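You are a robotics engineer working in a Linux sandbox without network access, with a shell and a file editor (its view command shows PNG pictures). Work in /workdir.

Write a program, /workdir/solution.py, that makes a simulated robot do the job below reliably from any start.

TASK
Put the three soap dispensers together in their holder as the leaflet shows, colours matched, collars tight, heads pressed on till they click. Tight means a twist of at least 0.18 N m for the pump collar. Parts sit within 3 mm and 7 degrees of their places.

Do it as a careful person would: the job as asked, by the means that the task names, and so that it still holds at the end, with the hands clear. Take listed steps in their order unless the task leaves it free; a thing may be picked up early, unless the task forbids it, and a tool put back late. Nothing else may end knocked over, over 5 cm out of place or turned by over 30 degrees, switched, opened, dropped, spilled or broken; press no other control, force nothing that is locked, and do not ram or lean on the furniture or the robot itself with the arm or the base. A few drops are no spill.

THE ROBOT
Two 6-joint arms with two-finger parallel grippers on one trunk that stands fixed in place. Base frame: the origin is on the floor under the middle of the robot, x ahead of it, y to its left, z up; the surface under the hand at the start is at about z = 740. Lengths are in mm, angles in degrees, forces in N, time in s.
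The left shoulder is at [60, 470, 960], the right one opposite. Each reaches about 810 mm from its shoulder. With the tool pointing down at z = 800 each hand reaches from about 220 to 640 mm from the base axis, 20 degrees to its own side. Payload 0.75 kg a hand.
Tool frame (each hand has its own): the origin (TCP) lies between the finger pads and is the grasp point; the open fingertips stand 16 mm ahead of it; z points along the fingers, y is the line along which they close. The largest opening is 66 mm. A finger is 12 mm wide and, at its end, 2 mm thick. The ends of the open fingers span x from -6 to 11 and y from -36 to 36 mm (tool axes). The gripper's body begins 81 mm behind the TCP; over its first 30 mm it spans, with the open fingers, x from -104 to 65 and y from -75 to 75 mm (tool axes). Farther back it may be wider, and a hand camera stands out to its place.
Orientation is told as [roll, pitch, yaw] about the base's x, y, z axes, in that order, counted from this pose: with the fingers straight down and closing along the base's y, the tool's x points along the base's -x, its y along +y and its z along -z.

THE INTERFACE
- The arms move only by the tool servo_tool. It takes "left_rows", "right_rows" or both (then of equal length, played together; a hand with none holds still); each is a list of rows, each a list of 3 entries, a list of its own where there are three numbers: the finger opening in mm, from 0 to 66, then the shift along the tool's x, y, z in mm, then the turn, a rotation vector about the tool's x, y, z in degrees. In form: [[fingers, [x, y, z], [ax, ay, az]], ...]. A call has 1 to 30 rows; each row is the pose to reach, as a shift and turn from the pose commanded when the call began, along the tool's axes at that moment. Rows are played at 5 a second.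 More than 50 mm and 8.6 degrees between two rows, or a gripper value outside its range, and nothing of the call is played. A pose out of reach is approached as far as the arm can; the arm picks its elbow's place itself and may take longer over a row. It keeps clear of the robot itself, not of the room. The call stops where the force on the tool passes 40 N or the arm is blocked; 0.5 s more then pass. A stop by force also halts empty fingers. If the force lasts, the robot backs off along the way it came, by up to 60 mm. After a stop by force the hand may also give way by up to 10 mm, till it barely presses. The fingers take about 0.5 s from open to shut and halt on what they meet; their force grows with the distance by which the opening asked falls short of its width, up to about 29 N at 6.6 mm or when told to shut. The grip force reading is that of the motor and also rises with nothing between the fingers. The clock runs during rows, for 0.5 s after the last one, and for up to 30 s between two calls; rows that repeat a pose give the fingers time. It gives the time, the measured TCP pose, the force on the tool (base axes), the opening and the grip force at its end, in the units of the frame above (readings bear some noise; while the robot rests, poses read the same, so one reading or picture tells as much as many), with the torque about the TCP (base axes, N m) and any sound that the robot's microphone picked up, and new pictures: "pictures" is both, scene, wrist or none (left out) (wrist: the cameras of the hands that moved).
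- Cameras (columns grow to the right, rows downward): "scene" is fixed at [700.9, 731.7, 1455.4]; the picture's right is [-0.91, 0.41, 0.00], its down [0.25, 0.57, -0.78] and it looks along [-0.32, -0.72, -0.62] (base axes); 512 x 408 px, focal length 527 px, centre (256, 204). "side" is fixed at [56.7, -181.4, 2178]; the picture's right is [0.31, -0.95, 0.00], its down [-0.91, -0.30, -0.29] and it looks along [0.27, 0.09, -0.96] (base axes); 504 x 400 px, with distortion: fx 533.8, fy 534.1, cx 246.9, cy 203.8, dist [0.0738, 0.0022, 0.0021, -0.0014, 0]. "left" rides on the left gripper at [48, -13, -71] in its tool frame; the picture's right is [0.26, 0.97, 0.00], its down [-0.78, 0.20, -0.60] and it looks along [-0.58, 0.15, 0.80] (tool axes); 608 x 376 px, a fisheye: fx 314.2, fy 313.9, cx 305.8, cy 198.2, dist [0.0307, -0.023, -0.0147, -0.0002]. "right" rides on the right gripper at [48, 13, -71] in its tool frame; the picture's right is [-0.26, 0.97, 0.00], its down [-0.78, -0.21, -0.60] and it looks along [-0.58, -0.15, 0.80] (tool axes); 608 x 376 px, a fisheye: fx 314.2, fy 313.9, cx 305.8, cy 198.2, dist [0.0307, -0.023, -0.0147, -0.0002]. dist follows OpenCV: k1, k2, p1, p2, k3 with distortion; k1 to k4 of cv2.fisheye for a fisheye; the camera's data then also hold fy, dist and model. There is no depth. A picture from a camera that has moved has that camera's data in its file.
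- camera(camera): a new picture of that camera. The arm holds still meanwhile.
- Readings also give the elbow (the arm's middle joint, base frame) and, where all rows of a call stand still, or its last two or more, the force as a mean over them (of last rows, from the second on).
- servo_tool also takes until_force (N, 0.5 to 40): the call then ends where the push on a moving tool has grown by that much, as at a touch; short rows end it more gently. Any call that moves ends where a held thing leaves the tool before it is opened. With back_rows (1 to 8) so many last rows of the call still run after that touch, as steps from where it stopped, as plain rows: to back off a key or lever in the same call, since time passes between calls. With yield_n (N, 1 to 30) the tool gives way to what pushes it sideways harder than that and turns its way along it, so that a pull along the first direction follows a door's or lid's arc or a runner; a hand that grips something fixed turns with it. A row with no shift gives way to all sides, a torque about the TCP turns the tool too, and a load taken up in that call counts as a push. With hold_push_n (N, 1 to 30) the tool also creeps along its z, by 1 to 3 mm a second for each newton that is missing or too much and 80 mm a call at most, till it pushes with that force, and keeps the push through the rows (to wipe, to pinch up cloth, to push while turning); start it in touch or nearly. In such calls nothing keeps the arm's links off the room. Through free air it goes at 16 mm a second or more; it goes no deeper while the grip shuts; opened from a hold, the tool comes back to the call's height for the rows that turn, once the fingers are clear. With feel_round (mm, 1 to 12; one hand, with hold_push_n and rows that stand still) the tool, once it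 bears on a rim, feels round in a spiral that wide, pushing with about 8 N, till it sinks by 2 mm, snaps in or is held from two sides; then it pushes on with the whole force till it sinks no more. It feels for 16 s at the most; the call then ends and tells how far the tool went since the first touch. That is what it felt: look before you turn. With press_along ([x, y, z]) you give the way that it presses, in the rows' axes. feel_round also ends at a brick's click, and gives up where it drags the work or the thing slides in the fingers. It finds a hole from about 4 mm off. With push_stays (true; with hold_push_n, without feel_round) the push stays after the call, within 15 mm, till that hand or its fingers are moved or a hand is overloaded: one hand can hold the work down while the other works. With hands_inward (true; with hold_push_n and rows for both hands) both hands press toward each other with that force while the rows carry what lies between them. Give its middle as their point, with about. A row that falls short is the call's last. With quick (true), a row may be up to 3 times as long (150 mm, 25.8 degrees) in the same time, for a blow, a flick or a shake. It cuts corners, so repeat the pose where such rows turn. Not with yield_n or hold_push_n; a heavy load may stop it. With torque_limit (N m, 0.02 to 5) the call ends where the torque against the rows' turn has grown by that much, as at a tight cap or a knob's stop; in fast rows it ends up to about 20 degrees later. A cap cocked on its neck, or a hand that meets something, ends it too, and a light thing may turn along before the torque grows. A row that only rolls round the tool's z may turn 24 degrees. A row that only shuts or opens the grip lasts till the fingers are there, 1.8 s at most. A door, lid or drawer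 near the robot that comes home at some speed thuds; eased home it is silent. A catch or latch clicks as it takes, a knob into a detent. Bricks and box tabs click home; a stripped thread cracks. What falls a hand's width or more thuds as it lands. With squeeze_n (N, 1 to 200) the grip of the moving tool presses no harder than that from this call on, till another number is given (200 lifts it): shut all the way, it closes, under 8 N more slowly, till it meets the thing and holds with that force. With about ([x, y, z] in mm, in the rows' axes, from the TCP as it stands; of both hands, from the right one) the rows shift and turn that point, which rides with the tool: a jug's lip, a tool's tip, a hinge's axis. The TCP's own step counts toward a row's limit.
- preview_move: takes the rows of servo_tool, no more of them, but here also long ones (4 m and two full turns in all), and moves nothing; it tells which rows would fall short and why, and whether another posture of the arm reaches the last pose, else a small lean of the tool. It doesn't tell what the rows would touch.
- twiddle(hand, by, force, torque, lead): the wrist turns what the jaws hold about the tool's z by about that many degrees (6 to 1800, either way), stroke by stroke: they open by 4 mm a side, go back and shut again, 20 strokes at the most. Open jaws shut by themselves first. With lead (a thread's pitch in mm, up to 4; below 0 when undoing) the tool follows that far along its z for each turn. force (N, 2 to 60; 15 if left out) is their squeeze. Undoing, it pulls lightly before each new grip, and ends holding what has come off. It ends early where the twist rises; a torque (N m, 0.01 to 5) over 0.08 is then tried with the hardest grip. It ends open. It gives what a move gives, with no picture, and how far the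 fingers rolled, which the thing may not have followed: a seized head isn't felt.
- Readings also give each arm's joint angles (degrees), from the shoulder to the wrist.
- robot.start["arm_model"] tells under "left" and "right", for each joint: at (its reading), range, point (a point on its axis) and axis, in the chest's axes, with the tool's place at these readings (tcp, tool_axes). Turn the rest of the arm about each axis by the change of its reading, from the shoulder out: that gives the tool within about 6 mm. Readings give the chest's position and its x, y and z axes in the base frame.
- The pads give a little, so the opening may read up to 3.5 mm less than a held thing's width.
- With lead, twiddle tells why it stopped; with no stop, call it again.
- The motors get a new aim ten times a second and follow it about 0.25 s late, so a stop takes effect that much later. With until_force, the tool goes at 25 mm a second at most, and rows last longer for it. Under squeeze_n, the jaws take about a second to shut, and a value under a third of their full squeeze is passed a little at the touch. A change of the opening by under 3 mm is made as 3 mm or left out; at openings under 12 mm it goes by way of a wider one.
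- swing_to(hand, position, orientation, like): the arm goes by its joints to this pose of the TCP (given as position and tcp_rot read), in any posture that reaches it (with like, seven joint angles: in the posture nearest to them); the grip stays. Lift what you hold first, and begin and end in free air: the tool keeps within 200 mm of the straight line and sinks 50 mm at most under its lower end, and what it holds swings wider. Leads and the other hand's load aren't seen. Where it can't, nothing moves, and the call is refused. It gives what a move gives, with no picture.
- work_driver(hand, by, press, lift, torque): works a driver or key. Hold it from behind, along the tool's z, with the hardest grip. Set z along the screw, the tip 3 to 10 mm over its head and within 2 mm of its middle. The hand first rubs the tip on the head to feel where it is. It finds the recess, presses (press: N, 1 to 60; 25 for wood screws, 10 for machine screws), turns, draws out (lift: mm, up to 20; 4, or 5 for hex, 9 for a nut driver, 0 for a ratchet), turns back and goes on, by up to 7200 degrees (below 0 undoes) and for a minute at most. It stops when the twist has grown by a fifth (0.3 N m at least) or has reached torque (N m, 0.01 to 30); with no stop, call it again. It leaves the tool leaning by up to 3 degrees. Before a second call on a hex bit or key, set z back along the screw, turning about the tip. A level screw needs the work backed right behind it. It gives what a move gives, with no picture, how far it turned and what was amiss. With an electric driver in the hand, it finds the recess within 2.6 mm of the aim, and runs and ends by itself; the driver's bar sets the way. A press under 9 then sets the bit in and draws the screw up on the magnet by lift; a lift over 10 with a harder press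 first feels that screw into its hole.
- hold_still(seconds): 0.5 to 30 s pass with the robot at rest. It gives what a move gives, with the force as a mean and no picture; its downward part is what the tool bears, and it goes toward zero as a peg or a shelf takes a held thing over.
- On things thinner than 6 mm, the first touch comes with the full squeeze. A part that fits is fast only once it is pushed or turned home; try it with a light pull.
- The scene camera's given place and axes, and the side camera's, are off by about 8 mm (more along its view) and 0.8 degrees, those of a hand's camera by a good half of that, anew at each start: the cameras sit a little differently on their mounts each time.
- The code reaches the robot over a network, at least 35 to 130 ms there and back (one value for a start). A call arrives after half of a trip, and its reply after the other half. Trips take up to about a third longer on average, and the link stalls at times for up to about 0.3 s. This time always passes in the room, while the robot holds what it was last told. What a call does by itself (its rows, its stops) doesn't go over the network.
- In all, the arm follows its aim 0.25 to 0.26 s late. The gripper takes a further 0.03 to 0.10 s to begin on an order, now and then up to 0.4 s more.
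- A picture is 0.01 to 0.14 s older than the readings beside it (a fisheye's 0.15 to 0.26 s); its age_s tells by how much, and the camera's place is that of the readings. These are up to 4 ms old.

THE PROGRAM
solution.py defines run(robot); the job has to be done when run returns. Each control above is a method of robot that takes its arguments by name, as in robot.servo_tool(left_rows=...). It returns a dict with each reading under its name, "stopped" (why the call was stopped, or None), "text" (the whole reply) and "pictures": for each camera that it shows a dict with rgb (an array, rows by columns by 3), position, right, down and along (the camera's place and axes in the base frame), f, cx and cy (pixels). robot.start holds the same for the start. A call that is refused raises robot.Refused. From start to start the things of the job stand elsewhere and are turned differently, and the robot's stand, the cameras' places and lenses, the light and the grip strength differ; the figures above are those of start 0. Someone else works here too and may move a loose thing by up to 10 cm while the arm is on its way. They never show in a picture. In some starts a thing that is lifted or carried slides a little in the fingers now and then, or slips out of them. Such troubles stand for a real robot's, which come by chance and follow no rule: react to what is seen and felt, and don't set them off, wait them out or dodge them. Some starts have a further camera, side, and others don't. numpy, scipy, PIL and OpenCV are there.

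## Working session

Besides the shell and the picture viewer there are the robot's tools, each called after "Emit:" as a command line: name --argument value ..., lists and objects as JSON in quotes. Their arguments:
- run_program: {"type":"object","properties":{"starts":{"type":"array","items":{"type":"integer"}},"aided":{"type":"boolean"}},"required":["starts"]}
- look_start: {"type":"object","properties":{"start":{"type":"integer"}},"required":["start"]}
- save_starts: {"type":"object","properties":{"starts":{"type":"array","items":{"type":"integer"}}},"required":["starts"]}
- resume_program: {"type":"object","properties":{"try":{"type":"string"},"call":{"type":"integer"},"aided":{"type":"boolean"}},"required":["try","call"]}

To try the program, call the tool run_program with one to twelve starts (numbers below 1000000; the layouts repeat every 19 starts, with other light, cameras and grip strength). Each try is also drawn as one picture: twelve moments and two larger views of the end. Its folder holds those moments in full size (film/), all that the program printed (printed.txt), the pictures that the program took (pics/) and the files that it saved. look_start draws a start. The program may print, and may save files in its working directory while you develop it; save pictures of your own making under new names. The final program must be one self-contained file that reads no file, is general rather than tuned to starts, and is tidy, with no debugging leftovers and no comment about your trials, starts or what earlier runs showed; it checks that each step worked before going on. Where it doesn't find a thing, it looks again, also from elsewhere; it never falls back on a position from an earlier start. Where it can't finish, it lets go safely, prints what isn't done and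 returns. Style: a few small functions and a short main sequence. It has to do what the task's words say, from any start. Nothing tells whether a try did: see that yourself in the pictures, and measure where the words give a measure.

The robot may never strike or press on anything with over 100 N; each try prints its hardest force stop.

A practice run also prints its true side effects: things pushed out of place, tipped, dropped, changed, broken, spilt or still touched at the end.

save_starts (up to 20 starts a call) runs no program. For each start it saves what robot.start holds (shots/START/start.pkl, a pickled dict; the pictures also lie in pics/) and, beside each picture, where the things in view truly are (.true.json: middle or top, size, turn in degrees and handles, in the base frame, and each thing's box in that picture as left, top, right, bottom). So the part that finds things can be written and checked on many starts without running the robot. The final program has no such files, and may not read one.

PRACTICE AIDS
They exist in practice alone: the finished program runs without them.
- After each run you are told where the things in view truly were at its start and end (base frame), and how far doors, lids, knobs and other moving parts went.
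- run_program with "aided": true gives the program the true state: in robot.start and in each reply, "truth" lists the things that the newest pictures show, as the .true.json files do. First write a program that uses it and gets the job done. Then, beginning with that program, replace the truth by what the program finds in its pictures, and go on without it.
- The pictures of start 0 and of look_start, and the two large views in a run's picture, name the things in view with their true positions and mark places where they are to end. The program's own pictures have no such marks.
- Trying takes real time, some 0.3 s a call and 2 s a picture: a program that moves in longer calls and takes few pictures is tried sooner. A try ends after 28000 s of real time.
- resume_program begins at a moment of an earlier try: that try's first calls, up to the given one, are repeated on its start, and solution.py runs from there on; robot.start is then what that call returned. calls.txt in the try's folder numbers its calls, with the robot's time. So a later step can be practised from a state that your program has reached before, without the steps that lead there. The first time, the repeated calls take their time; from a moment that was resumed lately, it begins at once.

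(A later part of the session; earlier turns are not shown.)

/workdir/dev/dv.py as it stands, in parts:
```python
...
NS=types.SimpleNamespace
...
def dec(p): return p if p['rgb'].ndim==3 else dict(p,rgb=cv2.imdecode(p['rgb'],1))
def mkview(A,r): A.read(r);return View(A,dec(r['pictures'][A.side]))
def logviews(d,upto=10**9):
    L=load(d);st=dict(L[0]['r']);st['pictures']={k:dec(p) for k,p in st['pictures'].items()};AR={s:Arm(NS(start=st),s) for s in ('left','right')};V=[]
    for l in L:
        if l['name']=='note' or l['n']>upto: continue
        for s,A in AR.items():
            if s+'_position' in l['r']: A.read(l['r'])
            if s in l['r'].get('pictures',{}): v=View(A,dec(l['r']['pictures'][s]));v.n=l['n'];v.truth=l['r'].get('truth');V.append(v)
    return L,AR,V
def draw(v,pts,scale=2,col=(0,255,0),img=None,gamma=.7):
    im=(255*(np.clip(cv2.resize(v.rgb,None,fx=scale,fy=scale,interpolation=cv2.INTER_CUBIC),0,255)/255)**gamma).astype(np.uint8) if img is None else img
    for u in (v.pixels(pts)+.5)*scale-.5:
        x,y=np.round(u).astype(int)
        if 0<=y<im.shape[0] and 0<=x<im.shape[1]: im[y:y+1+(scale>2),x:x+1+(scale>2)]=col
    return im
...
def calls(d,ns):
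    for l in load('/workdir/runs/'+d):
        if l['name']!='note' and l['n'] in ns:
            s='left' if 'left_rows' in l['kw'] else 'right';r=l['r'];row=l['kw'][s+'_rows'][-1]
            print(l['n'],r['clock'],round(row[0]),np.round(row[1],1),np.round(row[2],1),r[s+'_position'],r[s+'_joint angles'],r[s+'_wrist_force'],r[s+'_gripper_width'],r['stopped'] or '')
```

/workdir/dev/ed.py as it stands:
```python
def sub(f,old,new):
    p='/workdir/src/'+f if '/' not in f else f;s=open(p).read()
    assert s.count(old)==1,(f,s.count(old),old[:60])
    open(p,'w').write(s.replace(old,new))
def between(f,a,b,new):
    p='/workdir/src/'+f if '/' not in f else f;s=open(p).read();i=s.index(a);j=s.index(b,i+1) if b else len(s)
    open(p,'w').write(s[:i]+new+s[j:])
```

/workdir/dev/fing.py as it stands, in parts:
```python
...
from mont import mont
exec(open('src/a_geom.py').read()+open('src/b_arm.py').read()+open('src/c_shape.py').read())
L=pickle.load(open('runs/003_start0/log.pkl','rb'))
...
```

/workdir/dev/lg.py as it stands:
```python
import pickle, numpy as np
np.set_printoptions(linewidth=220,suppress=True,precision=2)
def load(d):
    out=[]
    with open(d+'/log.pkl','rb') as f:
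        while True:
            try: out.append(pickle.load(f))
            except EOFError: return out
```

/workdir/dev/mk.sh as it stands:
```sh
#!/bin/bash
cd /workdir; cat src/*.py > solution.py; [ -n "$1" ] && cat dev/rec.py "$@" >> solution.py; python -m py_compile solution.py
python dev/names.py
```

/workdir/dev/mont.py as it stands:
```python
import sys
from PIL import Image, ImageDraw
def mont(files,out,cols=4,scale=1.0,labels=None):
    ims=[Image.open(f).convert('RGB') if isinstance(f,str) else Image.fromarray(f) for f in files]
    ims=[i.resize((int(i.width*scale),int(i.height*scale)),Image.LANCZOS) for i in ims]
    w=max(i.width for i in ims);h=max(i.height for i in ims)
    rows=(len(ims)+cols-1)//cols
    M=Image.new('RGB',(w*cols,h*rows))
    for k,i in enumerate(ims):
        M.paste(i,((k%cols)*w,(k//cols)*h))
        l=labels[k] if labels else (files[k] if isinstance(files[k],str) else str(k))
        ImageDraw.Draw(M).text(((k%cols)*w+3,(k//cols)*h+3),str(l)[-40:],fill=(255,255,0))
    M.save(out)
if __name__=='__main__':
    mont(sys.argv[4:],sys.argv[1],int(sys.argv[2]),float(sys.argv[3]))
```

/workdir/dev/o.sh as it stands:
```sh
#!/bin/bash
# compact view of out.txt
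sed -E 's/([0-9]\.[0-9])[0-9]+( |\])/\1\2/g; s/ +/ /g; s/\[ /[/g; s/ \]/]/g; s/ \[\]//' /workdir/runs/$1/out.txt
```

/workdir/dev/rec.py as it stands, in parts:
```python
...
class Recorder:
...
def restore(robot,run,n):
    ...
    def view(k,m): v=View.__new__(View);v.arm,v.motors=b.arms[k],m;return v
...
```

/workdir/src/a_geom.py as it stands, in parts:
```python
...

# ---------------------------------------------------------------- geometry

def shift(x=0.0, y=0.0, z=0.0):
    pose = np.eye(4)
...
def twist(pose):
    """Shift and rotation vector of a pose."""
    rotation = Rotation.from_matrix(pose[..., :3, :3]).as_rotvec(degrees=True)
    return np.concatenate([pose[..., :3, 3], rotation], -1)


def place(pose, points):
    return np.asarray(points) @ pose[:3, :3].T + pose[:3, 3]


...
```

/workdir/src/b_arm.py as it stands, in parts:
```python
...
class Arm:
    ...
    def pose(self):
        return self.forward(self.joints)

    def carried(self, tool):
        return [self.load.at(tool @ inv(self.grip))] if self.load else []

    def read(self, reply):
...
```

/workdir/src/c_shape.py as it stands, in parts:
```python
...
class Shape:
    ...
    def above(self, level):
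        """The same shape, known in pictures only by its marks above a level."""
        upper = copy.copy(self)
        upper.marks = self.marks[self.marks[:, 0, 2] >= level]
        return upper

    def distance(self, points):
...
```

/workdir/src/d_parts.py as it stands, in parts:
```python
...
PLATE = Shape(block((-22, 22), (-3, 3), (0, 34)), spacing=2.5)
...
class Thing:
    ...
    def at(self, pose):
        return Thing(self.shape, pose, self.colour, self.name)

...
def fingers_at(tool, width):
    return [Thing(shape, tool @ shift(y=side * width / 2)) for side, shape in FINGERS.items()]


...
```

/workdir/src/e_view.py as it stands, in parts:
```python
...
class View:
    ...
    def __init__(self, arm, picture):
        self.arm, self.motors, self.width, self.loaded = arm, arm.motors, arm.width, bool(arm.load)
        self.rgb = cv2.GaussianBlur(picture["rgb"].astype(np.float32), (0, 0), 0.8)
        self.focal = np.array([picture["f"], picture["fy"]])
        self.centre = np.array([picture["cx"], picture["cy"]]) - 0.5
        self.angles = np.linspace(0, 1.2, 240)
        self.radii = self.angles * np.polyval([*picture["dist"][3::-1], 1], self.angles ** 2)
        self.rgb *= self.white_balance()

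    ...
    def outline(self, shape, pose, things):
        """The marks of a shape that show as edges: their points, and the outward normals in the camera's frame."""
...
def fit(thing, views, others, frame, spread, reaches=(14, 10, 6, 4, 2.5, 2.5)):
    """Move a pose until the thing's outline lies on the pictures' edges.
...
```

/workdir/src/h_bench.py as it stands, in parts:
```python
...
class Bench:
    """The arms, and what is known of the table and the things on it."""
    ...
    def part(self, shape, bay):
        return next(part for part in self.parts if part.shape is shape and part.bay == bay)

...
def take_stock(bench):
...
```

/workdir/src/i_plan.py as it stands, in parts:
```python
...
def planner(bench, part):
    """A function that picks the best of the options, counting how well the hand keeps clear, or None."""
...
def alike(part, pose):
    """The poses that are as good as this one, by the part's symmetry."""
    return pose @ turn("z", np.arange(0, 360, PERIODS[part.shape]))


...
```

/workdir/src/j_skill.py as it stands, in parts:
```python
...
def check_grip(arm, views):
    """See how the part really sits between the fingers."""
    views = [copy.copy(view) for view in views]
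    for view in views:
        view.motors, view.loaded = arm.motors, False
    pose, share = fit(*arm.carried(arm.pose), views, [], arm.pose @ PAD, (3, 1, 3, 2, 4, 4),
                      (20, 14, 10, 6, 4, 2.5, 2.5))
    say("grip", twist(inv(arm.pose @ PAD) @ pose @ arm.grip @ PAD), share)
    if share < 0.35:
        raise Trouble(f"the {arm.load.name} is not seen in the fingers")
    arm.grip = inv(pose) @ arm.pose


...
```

```bash
cd /workdir && cat > dev/t_stock.py <<'E'
"""python dev/t_stock.py RUN.. : first survey of each try through the current source, against the truth"""
exec(open('dev/dv.py').read())
import time
say=lambda *a:0
for run in sys.argv[1:]:
    L,AR,V=logviews('runs/'+run,60);V=V[:20];t=time.time()
    st=dict(L[0]['r']);st['pictures']={k:dec(p) for k,p in st['pictures'].items()}
    B=Bench(NS(start=st));B.arms=[AR['right'],AR['left']];survey=lambda b:V
    TR=[t for v in V for t in v.truth or []]
    try: take_stock(B)
    except Trouble as e: print(e)
    E=[min(norm((x['centre']-p.middle)[:2]) for x in TR if p.name.split(' (')[0] in x['name']) for p in B.parts if p.pose is not None and TR]
    print(run,np.round(E).astype(int),len(B.fixtures),round(time.time()-t),'s',flush=True)
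E
python dev/t_stock.py 017_start2 017_start0 & python dev/t_stock.py 017_start5 017_start16; wait
```

```text
Traceback (most recent call last):
  File "/workdir/dev/t_stock.py", line 10, in <module>
    try: take_stock(B)
         ~~~~~~~~~~^^^
  File "/workdir/src/h_bench.py", line 96, in take_stock
    calibrate_camera(arm, [view for view in views if view.arm is arm][::3])
    ~~~~~~~~~~~~~~~~^^^^^^^^^^^^^^^^^^^^^^^^^^^^^^^^^^^^^^^^^^^^^^^^^^^^^^^
  File "/workdir/src/f_calib.py", line 5, in calibrate_camera
    tries = [(*fit(Thing(FINGERTIPS, view.tool @ shift(x, y), "black"), [view], None, view.pose,
               ~~~^^^^^^^^^^^^^^^^^^^^^^^^^^^^^^^^^^^^^^^^^^^^^^^^^^^^^^^^^^^^^^^^^^^^^^^^^^^^^^
  File "/workdir/src/e_view.py", line 123, in fit
    points, normals = view.outline(thing.shape, pose, others)
                      ~~~~~~~~~~~~^^^^^^^^^^^^^^^^^^^^^^^^^^^
  File "/workdir/src/e_view.py", line 95, in outline
    shown = ~shape.hides(eye, probes, 0) & self.shows(place(seen, points), things)
                                           ~~~~~~~~~~^^^^^^^^^^^^^^^^^^^^^^^^^^^^^
  File "/workdir/src/e_view.py", line 81, in shows
    for thing in things + fingers_at(tool, self.width) + (self.arm.carried(tool) if self.loaded else []):
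                 ~~~~~~~^~~~~~~~~~~~~~~~~~~~~~~~~~~~~~
TypeError: unsupported operand type(s) for +: 'NoneType' and 'list'
Traceback (most recent call last):
  File "/workdir/dev/t_stock.py", line 10, in <module>
    try: take_stock(B)
         ~~~~~~~~~~^^^
  File "/workdir/src/h_bench.py", line 96, in take_stock
    calibrate_camera(arm, [view for view in views if view.arm is arm][::3])
    ~~~~~~~~~~~~~~~~^^^^^^^^^^^^^^^^^^^^^^^^^^^^^^^^^^^^^^^^^^^^^^^^^^^^^^^
  File "/workdir/src/f_calib.py", line 5, in calibrate_camera
    tries = [(*fit(Thing(FINGERTIPS, view.tool @ shift(x, y), "black"), [view], None, view.pose,
               ~~~^^^^^^^^^^^^^^^^^^^^^^^^^^^^^^^^^^^^^^^^^^^^^^^^^^^^^^^^^^^^^^^^^^^^^^^^^^^^^^
  File "/workdir/src/e_view.py", line 123, in fit
    points, normals = view.outline(thing.shape, pose, others)
                      ~~~~~~~~~~~~^^^^^^^^^^^^^^^^^^^^^^^^^^^
  File "/workdir/src/e_view.py", line 95, in outline
    shown = ~shape.hides(eye, probes, 0) & self.shows(place(seen, points), things)
                                           ~~~~~~~~~~^^^^^^^^^^^^^^^^^^^^^^^^^^^^^
  File "/workdir/src/e_view.py", line 81, in shows
    for thing in things + fingers_at(tool, self.width) + (self.arm.carried(tool) if self.loaded else []):
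                 ~~~~~~~^~~~~~~~~~~~~~~~~~~~~~~~~~~~~~
TypeError: unsupported operand type(s) for +: 'NoneType' and 'list'
```

```bash
cd /workdir && cat > /tmp/e.py <<'E'
exec(open('/workdir/dev/ed.py').read())
sub('e_view.py','self.arm, self.motors, self.width, self.loaded = arm, arm.motors, arm.width, bool(arm.load)','''self.arm, self.motors = arm, arm.motors
        self.in_hand = fingers_at(np.eye(4), arm.width) + arm.carried(np.eye(4))''')
sub('e_view.py','things + fingers_at(tool, self.width) + (self.arm.carried(tool) if self.loaded else [])','things + [thing.at(tool @ thing.pose) for thing in self.in_hand]')
sub('a_geom.py','''

# ---------------------------------------------------------------- geometry''','''

def altered(original, **changes):
    changed = copy.copy(original)
    vars(changed).update(changes)
    return changed


# ---------------------------------------------------------------- geometry''')
sub('c_shape.py','''        upper = copy.copy(self)
        upper.marks = self.marks[self.marks[:, 0, 2] >= level]
        return upper
''','''        return altered(self, marks=self.marks[self.marks[:, 0, 2] >= level])
''')
sub('f_calib.py','"black"), [view], None, view.pose,','"black"), [altered(view, in_hand=[])], [], view.pose,')
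between('j_skill.py','    views = [copy.copy','    pose, share = fit(*arm','''    views = [altered(view, motors=arm.motors, in_hand=view.in_hand[:2]) for view in views]
''')
E
python /tmp/e.py && dev/mk.sh /dev/null; python dev/t_stock.py 017_start2 017_start0 2>&1 | tail -4 & python dev/t_stock.py 017_start5 017_start16 2>&1 | tail -4; wait
```

```text
017_start2 [2 0 0 1 1 1 0 1 1 2 1 1 1 0 1] 4 5 s
017_start0 [3 4 4 5 5 6 3 5 7 3 3 4 3 3 3] 4 5 s
017_start5 [3 3 3 3 4 3 2 3 2 2 3 2 3 3 3] 3 6 s
017_start16 [4 3 4 6 5 5 3 4 6 5 4 4 3 3 4] 4 5 s
```

Emit:
run_program --starts '[0,2,5,16]' --aided true

```text
start 0: the program ran to its end; ended at 1545 s after 929 calls; force stops 0; side effects: none; picture: runs/018_start0/film.png
truly, at the start (base frame, mm): cream holder middle [421.0, -76.0, 757.0], turned -88.0 degrees; orange bottle middle [386.0, 387.0, 785.0], turned -75.0 degrees; pump insert middle [461.0, -263.0, 803.0], turned 88.0 degrees; orange name plate middle [356.0, 175.0, 761.0], turned -75.0 degrees; green bottle middle [435.0, 238.0, 785.0], turned -67.0 degrees; pump insert middle [460.0, -308.0, 803.0], turned 88.0 degrees; green name plate middle [321.0, 303.0, 761.0], turned -75.0 degrees; blue bottle middle [565.0, -64.0, 785.0], turned 1.0 degrees; pump insert middle [459.0, -353.0, 803.0], turned 88.0 degrees; blue name plate middle [338.0, 239.0, 761.0], turned -75.0 degrees; pump collar middle [311.0, -64.0, 748.0], turned -111.0 degrees; orange pump head middle [298.0, -193.0, 749.0], turned 143.0 degrees; pump collar middle [658.0, -377.0, 748.0], turned 178.0 degrees; green pump head middle [307.0, 66.0, 749.0], turned 112.0 degrees; pump collar middle [595.0, -268.0, 748.0], turned -99.0 degrees; blue pump head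 middle [309.0, -311.0, 749.0], turned -146.0 degrees
truly, at the end (base frame, mm): cream holder middle [330.0, -20.0, 757.0], turned -115.0 degrees; orange bottle middle [378.0, 47.0, 795.0], turned -115.0 degrees; pump insert middle [378.0, 47.0, 821.0], turned 132.0 degrees; orange name plate middle [330.0, 69.0, 767.0], turned -115.0 degrees; green bottle middle [342.0, -26.0, 795.0], turned -25.0 degrees; pump insert middle [342.0, -26.0, 821.0], turned 138.0 degrees; green name plate middle [296.0, -3.0, 767.0], turned 65.0 degrees; blue bottle middle [310.0, -99.0, 795.0], turned 65.0 degrees; pump insert middle [310.0, -99.0, 821.0], turned 118.0 degrees; blue name plate middle [262.0, -76.0, 767.0], turned 65.0 degrees; pump collar middle [378.0, 47.0, 837.0], turned -124.0 degrees; orange pump head middle [368.0, 51.0, 872.0], turned -114.0 degrees; pump collar middle [310.0, -99.0, 837.0], turned -151.0 degrees; green pump head middle [332.0, -22.0, 872.0], turned -111.0 degrees; pump collar middle [342.0, -26.0, 837.0], turned -58.0 degrees; blue pump head middle [300.0, -94.0, 872.0], turned -116.0 degrees
Not done: nothing

start 2: the program ran to its end; ended at 1071 s after 578 calls; force stops 0; side effects: none; picture: runs/018_start2/film.png
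truly, at the start (base frame, mm): cream holder middle [410.0, -69.0, 757.0], turned -92.0 degrees; orange bottle middle [583.0, 168.0, 785.0], turned -177.0 degrees; pump insert middle [533.0, -282.0, 803.0], turned 57.0 degrees; orange name plate middle [357.0, 178.0, 761.0], turned -108.0 degrees; green bottle middle [458.0, 412.0, 785.0], turned -123.0 degrees; pump insert middle [509.0, -320.0, 803.0], turned 57.0 degrees; green name plate middle [398.0, 303.0, 761.0], turned -108.0 degrees; blue bottle middle [487.0, 275.0, 785.0], turned 163.0 degrees; pump insert middle [484.0, -358.0, 803.0], turned 57.0 degrees; blue name plate middle [377.0, 240.0, 761.0], turned -108.0 degrees; pump collar middle [307.0, -366.0, 748.0], turned 36.0 degrees; orange pump head middle [270.0, -169.0, 749.0], turned -139.0 degrees; pump collar middle [519.0, -114.0, 748.0], turned -68.0 degrees; green pump head middle [327.0, -239.0, 749.0], turned 159.0 degrees; pump collar middle [392.0, -332.0, 748.0], turned 155.0 degrees; blue pump head middle [304.0, -38.0, 749.0], turned 22.0 degrees
truly, at the end (base frame, mm): cream holder middle [286.0, -15.0, 757.0], turned -101.0 degrees; orange bottle middle [315.0, 61.0, 795.0], turned 79.0 degrees; pump insert middle [535.0, -281.0, 803.0], turned 57.0 degrees; orange name plate middle [357.0, 178.0, 761.0], turned -108.0 degrees; green bottle middle [300.0, -19.0, 795.0], turned 168.0 degrees; pump insert middle [511.0, -318.0, 803.0], turned 56.0 degrees; green name plate middle [398.0, 303.0, 761.0], turned -108.0 degrees; blue bottle middle [283.0, -97.0, 795.0], turned 78.0 degrees; pump insert middle [487.0, -356.0, 803.0], turned 62.0 degrees; blue name plate middle [377.0, 240.0, 761.0], turned -108.0 degrees; pump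 collar middle [307.0, -366.0, 748.0], turned 36.0 degrees; orange pump head middle [404.0, -249.0, 749.0], turned 156.0 degrees; pump collar middle [519.0, -114.0, 748.0], turned -68.0 degrees; green pump head middle [327.0, -239.0, 749.0], turned 159.0 degrees; pump collar middle [392.0, -332.0, 748.0], turned 155.0 degrees; blue pump head middle [428.0, 131.0, 749.0], turned 45.0 degrees
Not done: pump insert (orange), pump insert (green), pump insert (blue), collar (orange), collar (green), collar (blue), pump head (orange), pump head (green), pump head (blue), name plate (orange), name plate (green), name plate (blue)

start 5: the program ran to its end; ended at 1566 s after 994 calls; force stops 0; side effects: none; picture: runs/018_start5/film.png
truly, at the start (base frame, mm): cream holder middle [412.0, -72.0, 757.0], turned -1.0 degrees; orange bottle middle [611.0, -19.0, 785.0], turned -88.0 degrees; pump insert middle [590.0, -294.0, 803.0], turned 106.0 degrees; orange name plate middle [401.0, 149.0, 761.0], turned -109.0 degrees; green bottle middle [586.0, 275.0, 785.0], turned 37.0 degrees; pump insert middle [602.0, -337.0, 803.0], turned 106.0 degrees; green name plate middle [445.0, 274.0, 761.0], turned -109.0 degrees; blue bottle middle [511.0, 47.0, 785.0], turned -111.0 degrees; pump insert middle [615.0, -380.0, 803.0], turned 106.0 degrees; blue name plate middle [423.0, 211.0, 761.0], turned -109.0 degrees; pump collar middle [454.0, -398.0, 748.0], turned -100.0 degrees; orange pump head middle [323.0, -248.0, 749.0], turned 136.0 degrees; pump collar middle [380.0, 47.0, 748.0], turned -48.0 degrees; green pump head middle [557.0, -203.0, 749.0], turned -46.0 degrees; pump collar middle [455.0, -200.0, 748.0], turned 5.0 degrees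; blue pump head middle [403.0, -298.0, 749.0], turned -154.0 degrees
truly, at the end (base frame, mm): cream holder middle [392.0, -180.0, 757.0], turned -120.0 degrees; orange bottle middle [444.0, -117.0, 795.0], turned -29.0 degrees; pump insert middle [364.0, -257.0, 821.0], turned 121.0 degrees; orange name plate middle [399.0, -92.0, 767.0], turned -120.0 degrees; green bottle middle [404.0, -186.0, 795.0], turned 61.0 degrees; pump insert middle [444.0, -117.0, 821.0], turned 141.0 degrees; green name plate middle [359.0, -161.0, 767.0], turned 60.0 degrees; blue bottle middle [364.0, -257.0, 795.0], turned -30.0 degrees; pump insert middle [403.0, -186.0, 821.0], turned 157.0 degrees; blue name plate middle [320.0, -231.0, 767.0], turned 61.0 degrees; pump collar middle [364.0, -257.0, 837.0], turned -87.0 degrees; orange pump head middle [434.0, -112.0, 871.0], turned -119.0 degrees; pump collar middle [404.0, -186.0, 837.0], turned -64.0 degrees; green pump head middle [394.0, -181.0, 871.0], turned -118.0 degrees; pump collar middle [444.0, -117.0, 837.0], turned 26.0 degrees; blue pump head middle [355.0, -252.0, 872.0], turned -119.0 degrees
Not done: nothing

start 16: the program ran to its end; ended at 2102 s after 1250 calls; force stops 0; side effects: none; picture: runs/018_start16/film.png
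truly, at the start (base frame, mm): cream holder middle [464.0, -107.0, 757.0], turned -15.0 degrees; orange bottle middle [578.0, 92.0, 785.0], turned 118.0 degrees; pump insert middle [490.0, -335.0, 803.0], turned 103.0 degrees; orange name plate middle [412.0, 92.0, 761.0], turned -84.0 degrees; green bottle middle [504.0, 201.0, 785.0], turned -46.0 degrees; pump insert middle [500.0, -379.0, 803.0], turned 103.0 degrees; green name plate middle [398.0, 223.0, 761.0], turned -84.0 degrees; blue bottle middle [479.0, 79.0, 785.0], turned -92.0 degrees; pump insert middle [509.0, -423.0, 803.0], turned 103.0 degrees; blue name plate middle [405.0, 157.0, 761.0], turned -84.0 degrees; pump collar middle [295.0, -247.0, 748.0], turned -178.0 degrees; orange pump head middle [379.0, -334.0, 749.0], turned 84.0 degrees; pump collar middle [293.0, -34.0, 748.0], turned -110.0 degrees; green pump head middle [362.0, -253.0, 749.0], turned -6.0 degrees; pump collar middle [448.0, -579.0, 748.0], turned -48.0 degrees; blue pump head middle [418.0, -248.0, 749.0], turned -88.0 degrees
truly, at the end (base frame, mm): cream holder middle [309.0, -42.0, 757.0], turned -95.0 degrees; orange bottle middle [330.0, 36.0, 795.0], turned 85.0 degrees; pump insert middle [331.0, 36.0, 821.0], turned 133.0 degrees; orange name plate middle [278.0, 40.0, 767.0], turned 86.0 degrees; green bottle middle [323.0, -43.0, 795.0], turned -94.0 degrees; pump insert middle [318.0, -123.0, 821.0], turned 140.0 degrees; green name plate middle [272.0, -39.0, 767.0], turned -94.0 degrees; blue bottle middle [318.0, -123.0, 795.0], turned 176.0 degrees; pump insert middle [323.0, -43.0, 821.0], turned 141.0 degrees; blue name plate middle [404.0, 159.0, 765.0], turned -86.0 degrees; pump collar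 middle [330.0, 36.0, 837.0], turned 171.0 degrees; orange pump head middle [320.0, 36.0, 872.0], turned -91.0 degrees; pump collar middle [323.0, -43.0, 837.0], turned -100.0 degrees; green pump head middle [312.0, -42.0, 872.0], turned -95.0 degrees; pump collar middle [318.0, -123.0, 837.0], turned 19.0 degrees; blue pump head middle [307.0, -122.0, 872.0], turned -94.0 degrees
Not done: name plate (blue)
```

```bash
cd /workdir; for s in 0 2 5 16; do echo == $s; dev/o.sh 018_start$s | grep -v ' g ' | grep -B2 TROUBLE | cut -c1-190; done
```

```text
== 0
[88 178] ASIDE pump head (green) [460. 120. 740. 0. 0. 90.]
[91 191] recheck pump head (green) [0. 0. 0. 0. -0. -0.] 0.0
[91 191] TROUBLE the pump head (green) is not where it should be
== 2
[65 146] ASIDE pump head (blue) [420. 140. 740. 0. 0. 45.]
[69 160] recheck pump head (blue) [0. -0. 0. -0. -0. -0.] 0.0
[69 160] TROUBLE the pump head (blue) is not where it should be
--
[409 694] rim [-0.2 -0.3 62.2]
[417 701] down [-0.3 0.4 28.6] [3.4 7.7 1.1]
[417 701] TROUBLE the pump insert (orange) does not go in
--
[429 719] glided 0 1.0 2.4 7.01
[433 724] recheck pump insert (orange) [2.9 0.6 -0. -0. -0.1 -0.4] 1.0
[473 821] TROUBLE the holder is not found
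--
[521 939] glided 0 -1.1 0.4 0
[522 940] grasp right 10.2 [-1. 0.1 1.1 0.1 -0.6 -0.5] 23.8
[522 940] TROUBLE the fingers missed
--
[573 1061] glided 0 -0.8 1.3 0
[574 1062] grasp right 10.2 [0.6 0. 1. 0.1 -0.1 -0.5] 23.8
[574 1062] TROUBLE the fingers missed
== 5
== 16
[205 366] glided 1 -1.5 1.4 0.59
[206 368] grasp right 10.1 [1.6 -0.5 2.5 0.2 0.2 -0.5] 23.8
[206 368] TROUBLE the fingers missed
--
[257 488] glided 0 -1.1 1.4 0
[258 489] grasp right 10.2 [-0.2 1.1 1.2 0.3 -0.2 -0.6] 23.5
[258 489] TROUBLE the fingers missed
--
[309 607] glided 0 -0.7 1.0 0
[310 609] grasp right 10.2 [0.1 0.2 1.4 0.1 -0. -0.] 23.8
[310 609] TROUBLE the fingers missed
--
[1048 1769] rim [0.2 0.7 13.]
[1051 1772] down [1.2 -0.7 11.1] [-2.4 4.8 9.3]
[1051 1772] TROUBLE the name plate (green) does not go in
--
[1235 2075] rim [0.7 -1. 11.1]
[1238 2078] down [1.1 -1.1 11.1] [-2.1 11.4 4.9]
[1238 2078] TROUBLE the name plate (blue) does not go in
```

```bash
cd /workdir && dev/o.sh 018_start2 | grep -v ' g ' | awk '/INSTALL pump insert/{f=1} f' | grep -v stock | cut -c1-130 | head -32; echo; for s in 0 5 16; do dev/o.sh 018_start$s | grep -v ' g ' | awk '/INSTALL pump insert/{f=1} /INSTALL collar/{f=0} f' | grep -E 'grasp|grip|down|TRUE' | cut -c1-110; done
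```

```text
[271 517] INSTALL pump insert (orange)
[275 531] recheck pump insert (orange) [0.3 -0.1 -0.1 0. -0.1 0.5] 1.0
[280 537] glided 0 0.6 1.9 0
[281 539] grasp right 10.1 [0.3 0.9 -0.8 -0. -0.1 -0.4] 11.6
[286 551] grip [0.8 0.6 1.9 0.1 -1.2 -0.1] 0.77
[286 551] recheck bottle (orange) [-1.5 -2.8 -0.4 -0. -0. -0.1] 0.86
[295 561] glided 1 1.4 1.3 6.1
[295 561] rim [0.1 1.1 65.]
[303 569] down [0.2 1.9 32.7] [2.2 3.5 0.9]
[307 575] grip [-0.1 -0. 0.3 0. 0. -0.] 0.77
[307 575] recheck bottle (orange) [0. -0. -0.3 0. -0. 0.3] 0.85
[315 584] glided 0 -0.6 0.5 1.04
[315 584] rim [-0.4 0.1 62.8]
[321 590] down [0.1 1.2 38.5] [3.8 7.7 0.6]
[325 596] grip [-0. 0. 0. -0. 0. -0.] 0.76
[325 596] recheck bottle (orange) [-0.5 0.1 -0.3 -0. 0. 0.1] 0.81
[334 606] glided 0 -1.6 0.8 1.32
[334 606] rim [-0.2 0.1 61.9]
[341 613] down [0. -0.2 31.9] [4.2 7.7 0.7]
[345 619] grip [0.1 -0. -0. -0. -0.1 0.] 0.77
[345 619] recheck bottle (orange) [0.3 0. -0.1 0. 0. -0.1] 0.88
[352 627] glided 0 -0.8 0.7 0
[352 627] rim [-0.9 0.2 62.6]
[359 634] down [0.2 0.6 36.8] [3.1 5.9 1.5]
[363 640] grip [-0.1 0. -0.1 -0. 0.1 0.] 0.77
[363 640] recheck bottle (orange) [-0. -0.2 -0.1 0. 0. 0.1] 0.86
[371 649] glided 0 -0.8 1.7 0.96
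[371 649] rim [0.6 -0.1 62.7]
[377 655] down [0.8 0.8 38.8] [4. 7.1 0.9]
[381 661] grip [0. 0. 0. 0.1 -0. -0.1] 0.77
[381 661] recheck bottle (orange) [-0.4 -0. -0.2 -0. 0. -0.] 0.86
[390 671] glided 0 -0.0 1.1 2.39

[271 516] grasp right 20.0 [-3.1 -0.3 -0.7 0. -0.5 0.6] 11.7
[276 528] grip [-1.7 0.5 -0.7 0.2 -0.4 0.4] 0.71
[284 537] down [0.2 1. 58.3] [-0.5 0.7 2.5]
[288 543] grip [-0. 0. 0.2 0.1 0. 0.1] 0.7
[314 571] down [2.3 1.8 1.5] [-0.3 0.6 6.6]
[318 576] TRUE pump insert [-80.6 14.3 81.] [770.0, 872.0] -107.0 0
[327 590] grasp right 0.1 [-0.5 -0.1 -0.4 0. 0. -0.2] 11.7
[332 601] grip [0.4 0.4 0.9 -0.1 -0.3 0.1] 0.77
[360 631] down [-0.2 2. 0.6] [-0.8 -1.5 0.7]
[364 636] TRUE pump insert [-0.5 13. 81.] [770.0, 872.0] -108.0 0
[372 650] grasp right 0.1 [3.1 -0.5 0.6 0.2 0.7 -0.1] 11.7
[377 661] grip [0.6 0.6 0.3 0.1 -1.1 -0.5] 0.72
[401 686] down [-0.4 0.8 0.4] [-0.2 -1. 1.7]
[405 691] TRUE pump insert [79.6 13.9 81.] [770.0, 872.0] -124.0 0
[263 451] grasp right 0.1 [1.5 -0.1 1.5 -0.2 0.3 0.4] 11.8
[268 461] grip [1.4 0.5 0.3 0.4 -0.7 0.] 0.79
[293 488] down [-0.1 1.6 -0.2] [1.5 2.8 2.]
[297 493] TRUE pump insert [-81.4 13. 81.] [770.0, 872.0] -101.0 0
[306 507] grasp right 0.1 [0.1 0. -0.5 -0.1 -0. 0.3] 11.8
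[311 518] grip [0.7 0.3 0.1 0.2 -0.6 0.] 0.82
[335 543] down [0.7 1.2 0.6] [0.3 0.6 2.1]
[339 548] TRUE pump insert [-1.8 15.1 81.] [770.0, 872.0] -102.0 0
[348 562] grasp right 0.1 [0.8 0. 0.6 -0.1 0.4 0.2] 11.8
[353 572] grip [0.8 0.5 -0.1 0.1 -0.7 0.1] 0.79
[377 597] down [0.5 1. 0.5] [1.1 0.8 1.8]
[381 602] TRUE pump insert [79.7 16. 81.] [770.0, 872.0] -118.0 0
[206 368] grasp right 10.1 [1.6 -0.5 2.5 0.2 0.2 -0.5] 23.8
[258 489] grasp right 10.2 [-0.2 1.1 1.2 0.3 -0.2 -0.6] 23.5
[310 609] grasp right 10.2 [0.1 0.2 1.4 0.1 -0. -0.] 23.8
[362 730] grasp right 10.3 [-0.4 -0.3 -0.5 0.5 -0.3 -0.3] 11.5
[367 742] grip [0.7 0.1 -1.6 -0.2 -0. -0.1] 0.69
[393 770] down [0.9 1.5 0.8] [2.2 3.6 9.3]
[397 775] TRUE pump insert [-80.6 15. 81.] [770.0, 872.0] -130.0 0
[406 791] grasp right 0.1 [-0.1 -0.2 -0.5 0.3 0.2 0.1] 11.8
[411 802] grip [-0. -0.3 0.9 -0.6 -0.6 -0.1] 0.72
[436 829] down [-0.2 0.7 -0.4] [1.2 0.4 2.1]
[440 834] TRUE pump insert [-1.2 13.9 81.] [770.0, 872.0] -121.0 0
[449 848] grasp right 0.1 [1.3 0.2 -0.3 0.2 0.6 -0.3] 11.8
[454 859] grip [1.5 -0.5 -0.6 -0.6 0.7 0.1] 0.75
[479 886] down [-0.5 0.6 0.5] [0.1 -0.3 3.5]
[483 891] TRUE pump insert [79. 14.9 81.] [770.0, 872.0] -124.0 0
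```

```bash
cd /workdir && cat > dev/gl.py <<'E'
import sys,glob,re,numpy as np
R={}
for f in glob.glob(f'/workdir/runs/{sys.argv[1]}_*/out.txt'):
    L=[l for l in open(f) if ' g ' not in l]
    for l,m in zip(L,L[1:]):
        if 'glided' in l:
            w=l.split();R.setdefault((m.split()[2],w[3]),[]).append([float(x) for x in w[4:7]])
for k,v in sorted(R.items()):
    v=np.array(v);print(k,len(v),'ahead',v[:,0].mean().round(2),v[:,0].std().round(2),v[:,0].min(),'aside rms',np.sqrt((v[:,1]**2).mean()).round(2),'max',v[:,1].max())
E
python dev/gl.py 018
```

```text
('grasp', '0') 55 ahead -0.21 0.65 -1.86 aside rms 1.02 max 3.03
('grasp', '1') 50 ahead -0.17 0.73 -2.34 aside rms 1.18 max 4.01
('recheck', '0') 7 ahead 0.33 0.58 -0.77 aside rms 1.08 max 2.41
('recheck', '1') 6 ahead 1.47 2.78 -0.6 aside rms 1.76 max 2.67
('rim', '0') 38 ahead -0.46 0.89 -2.2 aside rms 1.12 max 2.75
('rim', '1') 35 ahead 0.63 3.09 -2.43 aside rms 1.36 max 3.19
```

```bash
cd /workdir && dev/o.sh 018_start2 | awk -F'[[ ]' '$2>=307 && $2<=321' | cut -c1-100; cat > /tmp/t.py <<'E'
exec(open('/workdir/dev/dv.py').read())
calls('018_start2',range(308,322))
E
python /tmp/t.py | cut -c1-150
```

```text
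[307 575] grip [-0.1 -0. 0.3 0. 0. -0.] 0.77
[307 575] recheck bottle (orange) [0. -0. -0.3 0. -0. 0.3] 0.85
[308 578] g 13.2 [1.9 0.2 0.] 0.0 [7.4 13.9 0.7]
[309 578] g 10.5 [1.9 -0.1 0.] 0.6 [6.6 12. 1.4]
[310 580] g 10.5 [1.4 -1. 0.] 3.2 [4.3 9.7 1.7]
[311 580] g 7.0 [-0.7 -0.7 0.] 2.3 [5.1 10.1 1.2]
[312 582] g 6.5 [-0.7 -0.8 0.] 3.6 [4.9 8.9 0.8]
[313 582] g 1.6 [0.2 0.9 0.] 0.3 [6. 12.7 1.4]
[314 583] g 1.7 [-0.2 0.2 0.] 1.9 [4.2 9.3 0.9]
[315 584] g -0.6 [-0.1 0.5 0.] 1.0 [6.2 12. 0.8]
[315 584] glided 0 -0.6 0.5 1.04
[315 584] rim [-0.4 0.1 62.8]
[315 584] g 62.8 [-0.1 0.5 0.] 0.0 [6.2 12. 0.8]
[316 585] g 57.1 [-0. 1. 0.] 0 [6.1 11.7 -0.7]
[317 586] g 53.9 [-0.4 -0.2 0.] 1.8 [5.3 11.4 0.4]
[318 587] g 49.9 [-0.4 0.1 0.] 2.7 [3.9 7.8 -0.4]
[319 588] g 45.4 [-0.4 -0.1 0.] 3.2 [4.9 9.9 0.6]
[320 589] g 40.4 [-0.4 -0.1 0.] 3.2 [4.9 9.9 -0.4]
[321 590] g 38.5 [-1.1 -1.5 0.] 6.3 [3.8 7.7 0.6]
[321 590] down [0.1 1.2 38.5] [3.8 7.7 0.6]
308 577.5 0 [ 3.2 37.  12.4] [-0.1 -0.6 -0.3] [313.4, 63.6, 938.5] [65.0, 47.0, 0.0, 40.2, -1.2, 83.9, 2.5] [7.4, 13.9, 0.7] 11.6 
309 578.4 0 [ 0.2 -0.5  3.3] [ 0.1 -0.1 -0. ] [313.3, 63.8, 935.8] [65.0, 47.0, 0.0, 40.7, -1.2, 83.3, 2.5] [6.6, 12.0, 1.4] 11.6 
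310 579.5 0 [ 0.2 -0.6  2.6] [ 0.1 -0.1 -0. ] [313.6, 64.4, 935.8] [65.0, 47.0, 0.0, 40.8, -1.2, 83.0, 2.5] [4.3, 9.7, 1.7] 11.6 
311 580.5 0 [ 0.5 -0.6  2.6] [ 0.1  0.  -0. ] [315.1, 64.3, 932.3] [65.0, 47.0, 0.0, 41.5, -1.5, 82.3, 2.5] [5.1, 10.1, 1.2] 11.6 
312 581.5 0 [0.6 0.2 1.7] [-0.   0.1 -0. ] [315.1, 64.4, 931.8] [65.0, 47.0, 0.0, 41.6, -1.5, 82.2, 2.5] [4.9, 8.9, 0.8] 11.6 
313 582.4 0 [0.6 0.1 1.6] [-0.   0.1 -0. ] [314.5, 63.2, 926.9] [65.0, 46.9, 0.0, 42.6, -1.6, 81.6, 2.5] [6.0, 12.7, 1.4] 11.6 
314 583.4 0 [-0.1  0.1  1.5] [-0.  -0.1 -0. ] [314.7, 63.7, 927.0] [65.0, 46.9, 0.0, 42.6, -1.6, 81.4, 2.5] [4.2, 9.3, 0.9] 11.6 
315 584.4 0 [0.2 0.1 1.5] [-0. -0. -0.] [314.7, 63.5, 924.6] [65.0, 46.9, 0.0, 43.0, -1.6, 81.0, 2.5] [6.2, 12.0, 0.8] 11.6 
316 585.4 0 [0.8 0.1 4.9] [-0. -0. -0.] [314.7, 63.1, 918.9] [65.0, 46.9, 0.0, 44.1, -1.6, 80.0, 2.5] [6.1, 11.7, -0.7] 11.6 
317 586.3 0 [0.8 0.1 4.9] [-0. -0. -0.] [314.9, 64.0, 915.7] [65.0, 46.9, 0.0, 44.8, -1.6, 79.2, 2.5] [5.3, 11.4, 0.4] 11.6 
318 587.3 0 [0.8 0.1 4.9] [-0.  0. -0.] [314.8, 63.6, 911.7] [65.0, 46.9, 0.0, 45.5, -1.6, 78.4, 2.6] [3.9, 7.8, -0.4] 11.6 
319 588.3 0 [0.9 0.1 4.9] [-0.  0. -0.] [314.7, 63.7, 907.2] [65.0, 46.9, 0.0, 46.4, -1.6, 77.4, 2.6] [4.9, 9.9, 0.6] 11.6 
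320 589.3 0 [0.9 0.1 4.9] [-0.  0. -0.] [314.7, 63.7, 902.2] [65.0, 46.9, 0.0, 47.4, -1.6, 76.4, 2.6] [4.9, 9.9, -0.4] 11.6 
321 590.2 0 [0.9 0.1 4.9] [-0.  0. -0.] [315.1, 64.6, 900.3] [65.0, 46.9, 0.0, 47.8, -1.6, 75.8, 2.6] [3.8, 7.7, 0.6] 11.6 
```

```bash
cd /workdir && cat > dev/pl.py <<'E'
"""compact put_in history for one kind of part: python dev/pl.py RUN kind"""
import sys,glob,re
for f in sorted(glob.glob(f'/workdir/runs/{sys.argv[1]}*/out.txt')):
    on=False;out=''
    for l in open(f):
        l=re.sub(r'\s+',' ',re.sub(r'\[ +','[',l)).replace(' ]',']').replace('-0. ','0 ').replace('0. ','0 ').replace('-0.]','0]').replace('0.]','0]');w=l.split(' ');t=' '.join(w[3:])
        if w[2]=='INSTALL': on=sys.argv[2] in l;out+=f'\n{f.split("/")[3]} {w[0]}] {t}'*on
        elif on and w[2]=='grasp': out+=t
        elif on and w[2]=='grip': out+=f'\n  {w[0][1:]} G{t}'
        elif on and w[2]=='recheck' and sys.argv[2] not in l: out+='R'+t[t.index('['):]
        elif on and w[2] in('rim','down'): out+=t.split(']')[0]+']'
        elif on and w[2] in('TRUE','TROUBLE'): out+='\n     '+t
    print(out,end='')
print()
E
python dev/pl.py 018 plate
```

```text
018_start0 [819] name plate (orange) left 24.98 [0.7 -0.1 0 0.1 0.1 0.2] 42.9 
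  834 G[-0.5 1.8 0.2 -0.6 -1.8 -1.] 0.85 R[-1.4 -0.8 -0.5 0 0 0.2] 0.99 [0.2 -0.2 11.8][1.5 0.3 -0.3]
     orange name plate [-80.7 -37.6 27.] [750.0, 784.0] 0.0 0 
018_start0 [854] name plate (green) left 24.98 [-0.1 0.2 0.1 0.1 -0.1 0.5] 42.9 
  871 G[-0.3 1.9 0 -0.5 -1.1 -0.5] 0.86 R[0.4 -0.1 0.1 0 0.1 0] 0.98 [-0.2 1.1 14.1][2.1 0.3 -0.3]
     green name plate [-1. -38. 27.] [750.0, 784.0] -180.0 0 
018_start0 [889] name plate (blue) left 25.0 [0.5 0.4 1.1 0 0 0.2] 42.9 
  906 G[-0.4 2. 0.2 0.1 -1.3 -0.3] 0.81 R[0 0.4 -0.3 0 0.1 0] 1.0 [0 1.3 14.][1.8 0.4 -0.2]
     blue name plate [79.5 -38. 27.] [750.0, 784.0] -180.0 0 
018_start16 [902] name plate (orange) left 25.04 [-1. -1.2 -0.5 0.6 -0.5 0.2] 42.8 
  918 G[-2.1 0.6 2. -1.1 -2.7 -1.5] 0.79 R[0.8 -0.8 -0.5 0 0 0.1] 0.98 [0.7 0.7 12.8][2. -0.7 0.6]
     orange name plate [-79. -38. 27.] [750.0, 784.0] -179.0 0 
018_start16 [937] name plate (green) left 25.01 [-0.5 -0.8 0.7 0.1 0.2 -0.5] 42.8 
  952 G[-1.6 0.5 2.7 -0.4 -1.9 0.3] 0.76 R[-0.4 -0.3 0 -0.1 0 0] 0.98 [-0.5 1. 13.][0.4 -1.4 11.3]
  966 G[-0.2 0.1 0.1 0.3 0.4 0.2] 0.76 R[0 0 0 0 -0.1 0] 0.98 [-0.2 2.7 12.4][1.1 1.3 11.4]
  980 G[0.1 0 0 -0.3 -0.2 -0.2] 0.77 R[-0.1 -0.1 -0.1 -0.1 0.1 0] 0.98 [-0.2 0.5 12.6][0.5 0.6 11.1]
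  995 G[-0.2 0 0 0.1 0.5 0.1] 0.75 R[0.1 0.1 -0.1 0 0 0] 0.99 [0.1 1.2 11.6][1.5 -1.4 9.8]
  1010 G[0 0 0.1 0 -0.1 0.1] 0.76 R[0 0 0.1 0 0 0.1] 0.98 [-0.4 1.1 12.7][1.1 -0.1 11.3]
  1025 G[0.2 0 -0.2 -0.1 -0.3 -0.1] 0.77 R[-0.1 0 -0.1 0 0 0] 0.99 [0.2 -0.9 12.7][1. -3.1 11.2]
  1040 G[-0.1 0 0.1 -0.1 0.1 0] 0.78 R[0 0.1 0 0 0 0] 0.99 [0.2 0.7 13.][1.2 -0.7 11.1]
     the name plate (green) does not go in 
  1053 G[0.2 -0.1 -0.3 -0.1 -0.4 -0.1] 0.96 
018_start16 [1104] name plate (green) left 25.02 [-1. -0.7 -0.6 0 -0.1 -0.1] 42.8 
  1118 G[-1.7 0.6 1.1 -0.5 -1.8 -0.3] 0.72 R[0.5 -1.2 -0.6 -0.1 0 0.1] 0.99 [-0.7 1.4 11.8][1.9 0.4 0.3]
     green name plate [0.2 -37.1 27.] [750.0, 784.0] 1.0 0 
018_start16 [1136] name plate (blue) left 25.0 [-0.4 -0.1 0.6 -0.3 -0.1 -0.4] 42.8 
  1151 G[-2. 0.7 2.3 -0.2 -1.6 0] 0.75 R[-0.1 -0.2 0.2 -0.1 0 0] 1.0 [0.6 -0.5 12.9][0.8 -1.6 11.]
  1164 G[-0.2 0.1 0.1 0.1 0.3 0] 0.75 R[-0.2 0 0.1 0 0 0] 0.99 [0 -0.8 13.5][0.4 -2.9 11.2]
  1179 G[0 0 -0.1 -0.1 -0.1 0] 0.78 R[0 -0.1 -0.2 0 0 0] 1.0 [0.5 0.4 11.3][1.4 -0.2 10.4]
  1194 G[0 0 0.1 0 -0.1 -0.1] 0.76 R[0.1 0.1 0.1 0 0 0] 0.99 [0.6 -0.8 14.3][0.9 -2.2 13.9]
  1205 G[0 -0.1 0 -0.2 0 0] 0.75 R[0.1 -0.1 0.1 0 0 0] 0.99 [0.9 1.3 13.8][1.6 0.4 14.9]
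  1214 G[-0.2 0 0.1 0 0.4 -0.1] 0.78 R[-0.2 0 0 0 0 0] 0.99 [0.5 0.9 12.5][0 0.1 10.6]
  1228 G[-0.2 0 1. -1. 0.2 -0.7] 0.79 R[-0.1 -0.2 -0.1 0 0 0] 1.0 [0.7 -1. 11.1][1.1 -1.1 11.1]
     the name plate (blue) does not go in 
  1240 G[0.5 0 -0.3 0 -1.1 0] 1.0 
018_start5 [789] name plate (orange) left 24.97 [-0.1 0 0.4 -0.2 0.1 -0.6] 42.9 
  805 G[-1. -0.1 1.1 0 -1.5 0.4] 0.82 R[0 0 -0.4 0.1 0.1 -0.1] 0.95 [1.3 -0.4 12.8][1.6 -1.1 0.2]
     orange name plate [-79.7 -37.9 27.] [750.0, 784.0] 0.0 0 
018_start5 [825] name plate (green) left 0.05 [1.6 -0.2 -0.4 0.2 0.6 -0.5] 42.9 
  837 G[-0.8 -0.1 1. -0.2 -1.2 0.6] 1.0 right 24.96 [-1.5 -1.6 0.3 0.3 -0.5 0.3] 42.9 
  868 G[-0.8 -0.2 0.3 0.4 -1.6 0.2] 0.75 R[0.2 0 0.2 0 0.1 0.2] 0.96 [-0.7 -1.3 14.][0.6 0 11.4]
  881 G[-0.1 0.1 0.1 0.2 0.2 0.1] 0.8 R[0.2 0 0 0.1 0 0] 0.97 [0.9 0.8 13.8][2.1 1.6 10.9]
  896 G[0 0 -0.1 -0.1 0 0] 0.81 R[-0.1 0 0 0 0 0] 0.97 [-0.5 -0.9 13.1][1. -0.7 -0.5]
     green name plate [0 -38.1 27.] [750.0, 784.0] -180.0 0 
018_start5 [915] name plate (blue) left 5.0 [-0.1 0.4 0.1 -0.2 -0.3 0.2] 42.9 
  927 G[-1.7 -0.1 0.5 0 -0.8 -0.3] 1.0 right 24.97 [0.5 1.2 1.3 -0.3 0.1 -0.3] 42.9 
  956 G[0.1 -0.2 0 0.8 -1.7 0.9] 0.76 R[-0.1 0.3 0.2 0 0 -0.1] 0.97 [1.1 0.5 14.][3.2 1.5 10.4]
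  971 G[0 0 -0.2 -0.5 0.1 0.1] 0.76 R[-0.1 0 0.1 0 0.1 0.1] 1.0 [-1.1 -1.1 12.3][1. -1. -0.2]
     blue name plate [80.2 -36.9 27.] [750.0, 784.0] -179.0 0 
```

```bash
cd /workdir && cat > dev/sn.py <<'E'
"""exec: snapshot helpers. B,V=at(run,snap,[calls]) gives the bench at the snapshot and views at these calls"""
exec(open('/workdir/dev/dv.py').read())
exec(open('/workdir/dev/rec.py').read())
REC=NS(n=0,clock=0);np.set_printoptions(precision=2,suppress=True,linewidth=200)
say=lambda *a:0
@functools.lru_cache(2)
def log(run): return {l['n']:l for l in load('/workdir/runs/'+run) if l['name']!='note'}
def snaps(run): return sorted(int(f.split('snap')[-1][:-4]) for f in glob.glob(f'/workdir/runs/{run}/snap*.pkl'))
def at(run,n,ns):
    B=restore(None,run,n);V=[]
    for k in ns:
        r=log(run)[k]['r']
        for a in B.arms:
            if a.side in r.get('pictures',{}): v=mkview(a,r);v.n=k;v.truth=r.get('truth');V.append(v)
    return B,V
def show(items,scale=1,cols=2,out='/workdir/v/a.png',box=None):
    ims=[]
    for v,things in items:
        im=draw(v,np.zeros((0,3)),scale)
        for t,c in zip(things,itertools.cycle([(255,0,255),(0,255,255),(255,255,0)])): im=draw(v,place(inv(v.pose)@t.pose,v.outline(t.shape,t.pose,[])[0]),scale,c,im)
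        ims.append(im if box is None else im[int(box[1]*scale):int(box[3]*scale),int(box[0]*scale):int(box[2]*scale)])
    mont(ims,out,cols,1,[v.n for v,_ in items])
E
cat > /tmp/t.py <<'E'
exec(open('/workdir/dev/sn.py').read())
items=[]
for run,n,ns,bay in (('018_start16',937,range(950,953),'green'),('018_start0',889,range(904,907),'blue')):
    B,V=at(run,n,ns);p=B.part(PLATE,bay);arm,grip,w,goal=planner(B,p)(p.pose,alike(p,B.holder.pose@p.seat))
    arm.load,arm.grip=p,grip;check_grip(arm,V);print(twist(inv(grip)@arm.grip),arm.side,twist(inv(arm.nominal_eye)@arm.eye))
    items+=[(V[0],arm.carried(V[0].tool)+[B.holder])]
show(items,2,2,box=(140,0,480,300))
E
python /tmp/t.py
```

```text
[ 0.66 -0.4  -2.    0.42  1.89 -0.24] left [ 2.8  -3.35 -9.63  0.34  0.48 -0.  ]
[ 0.73 -2.03  0.86  0.07  1.16  0.49] left [-2.88 -4.51  4.6   0.04  0.55 -0.08]
```

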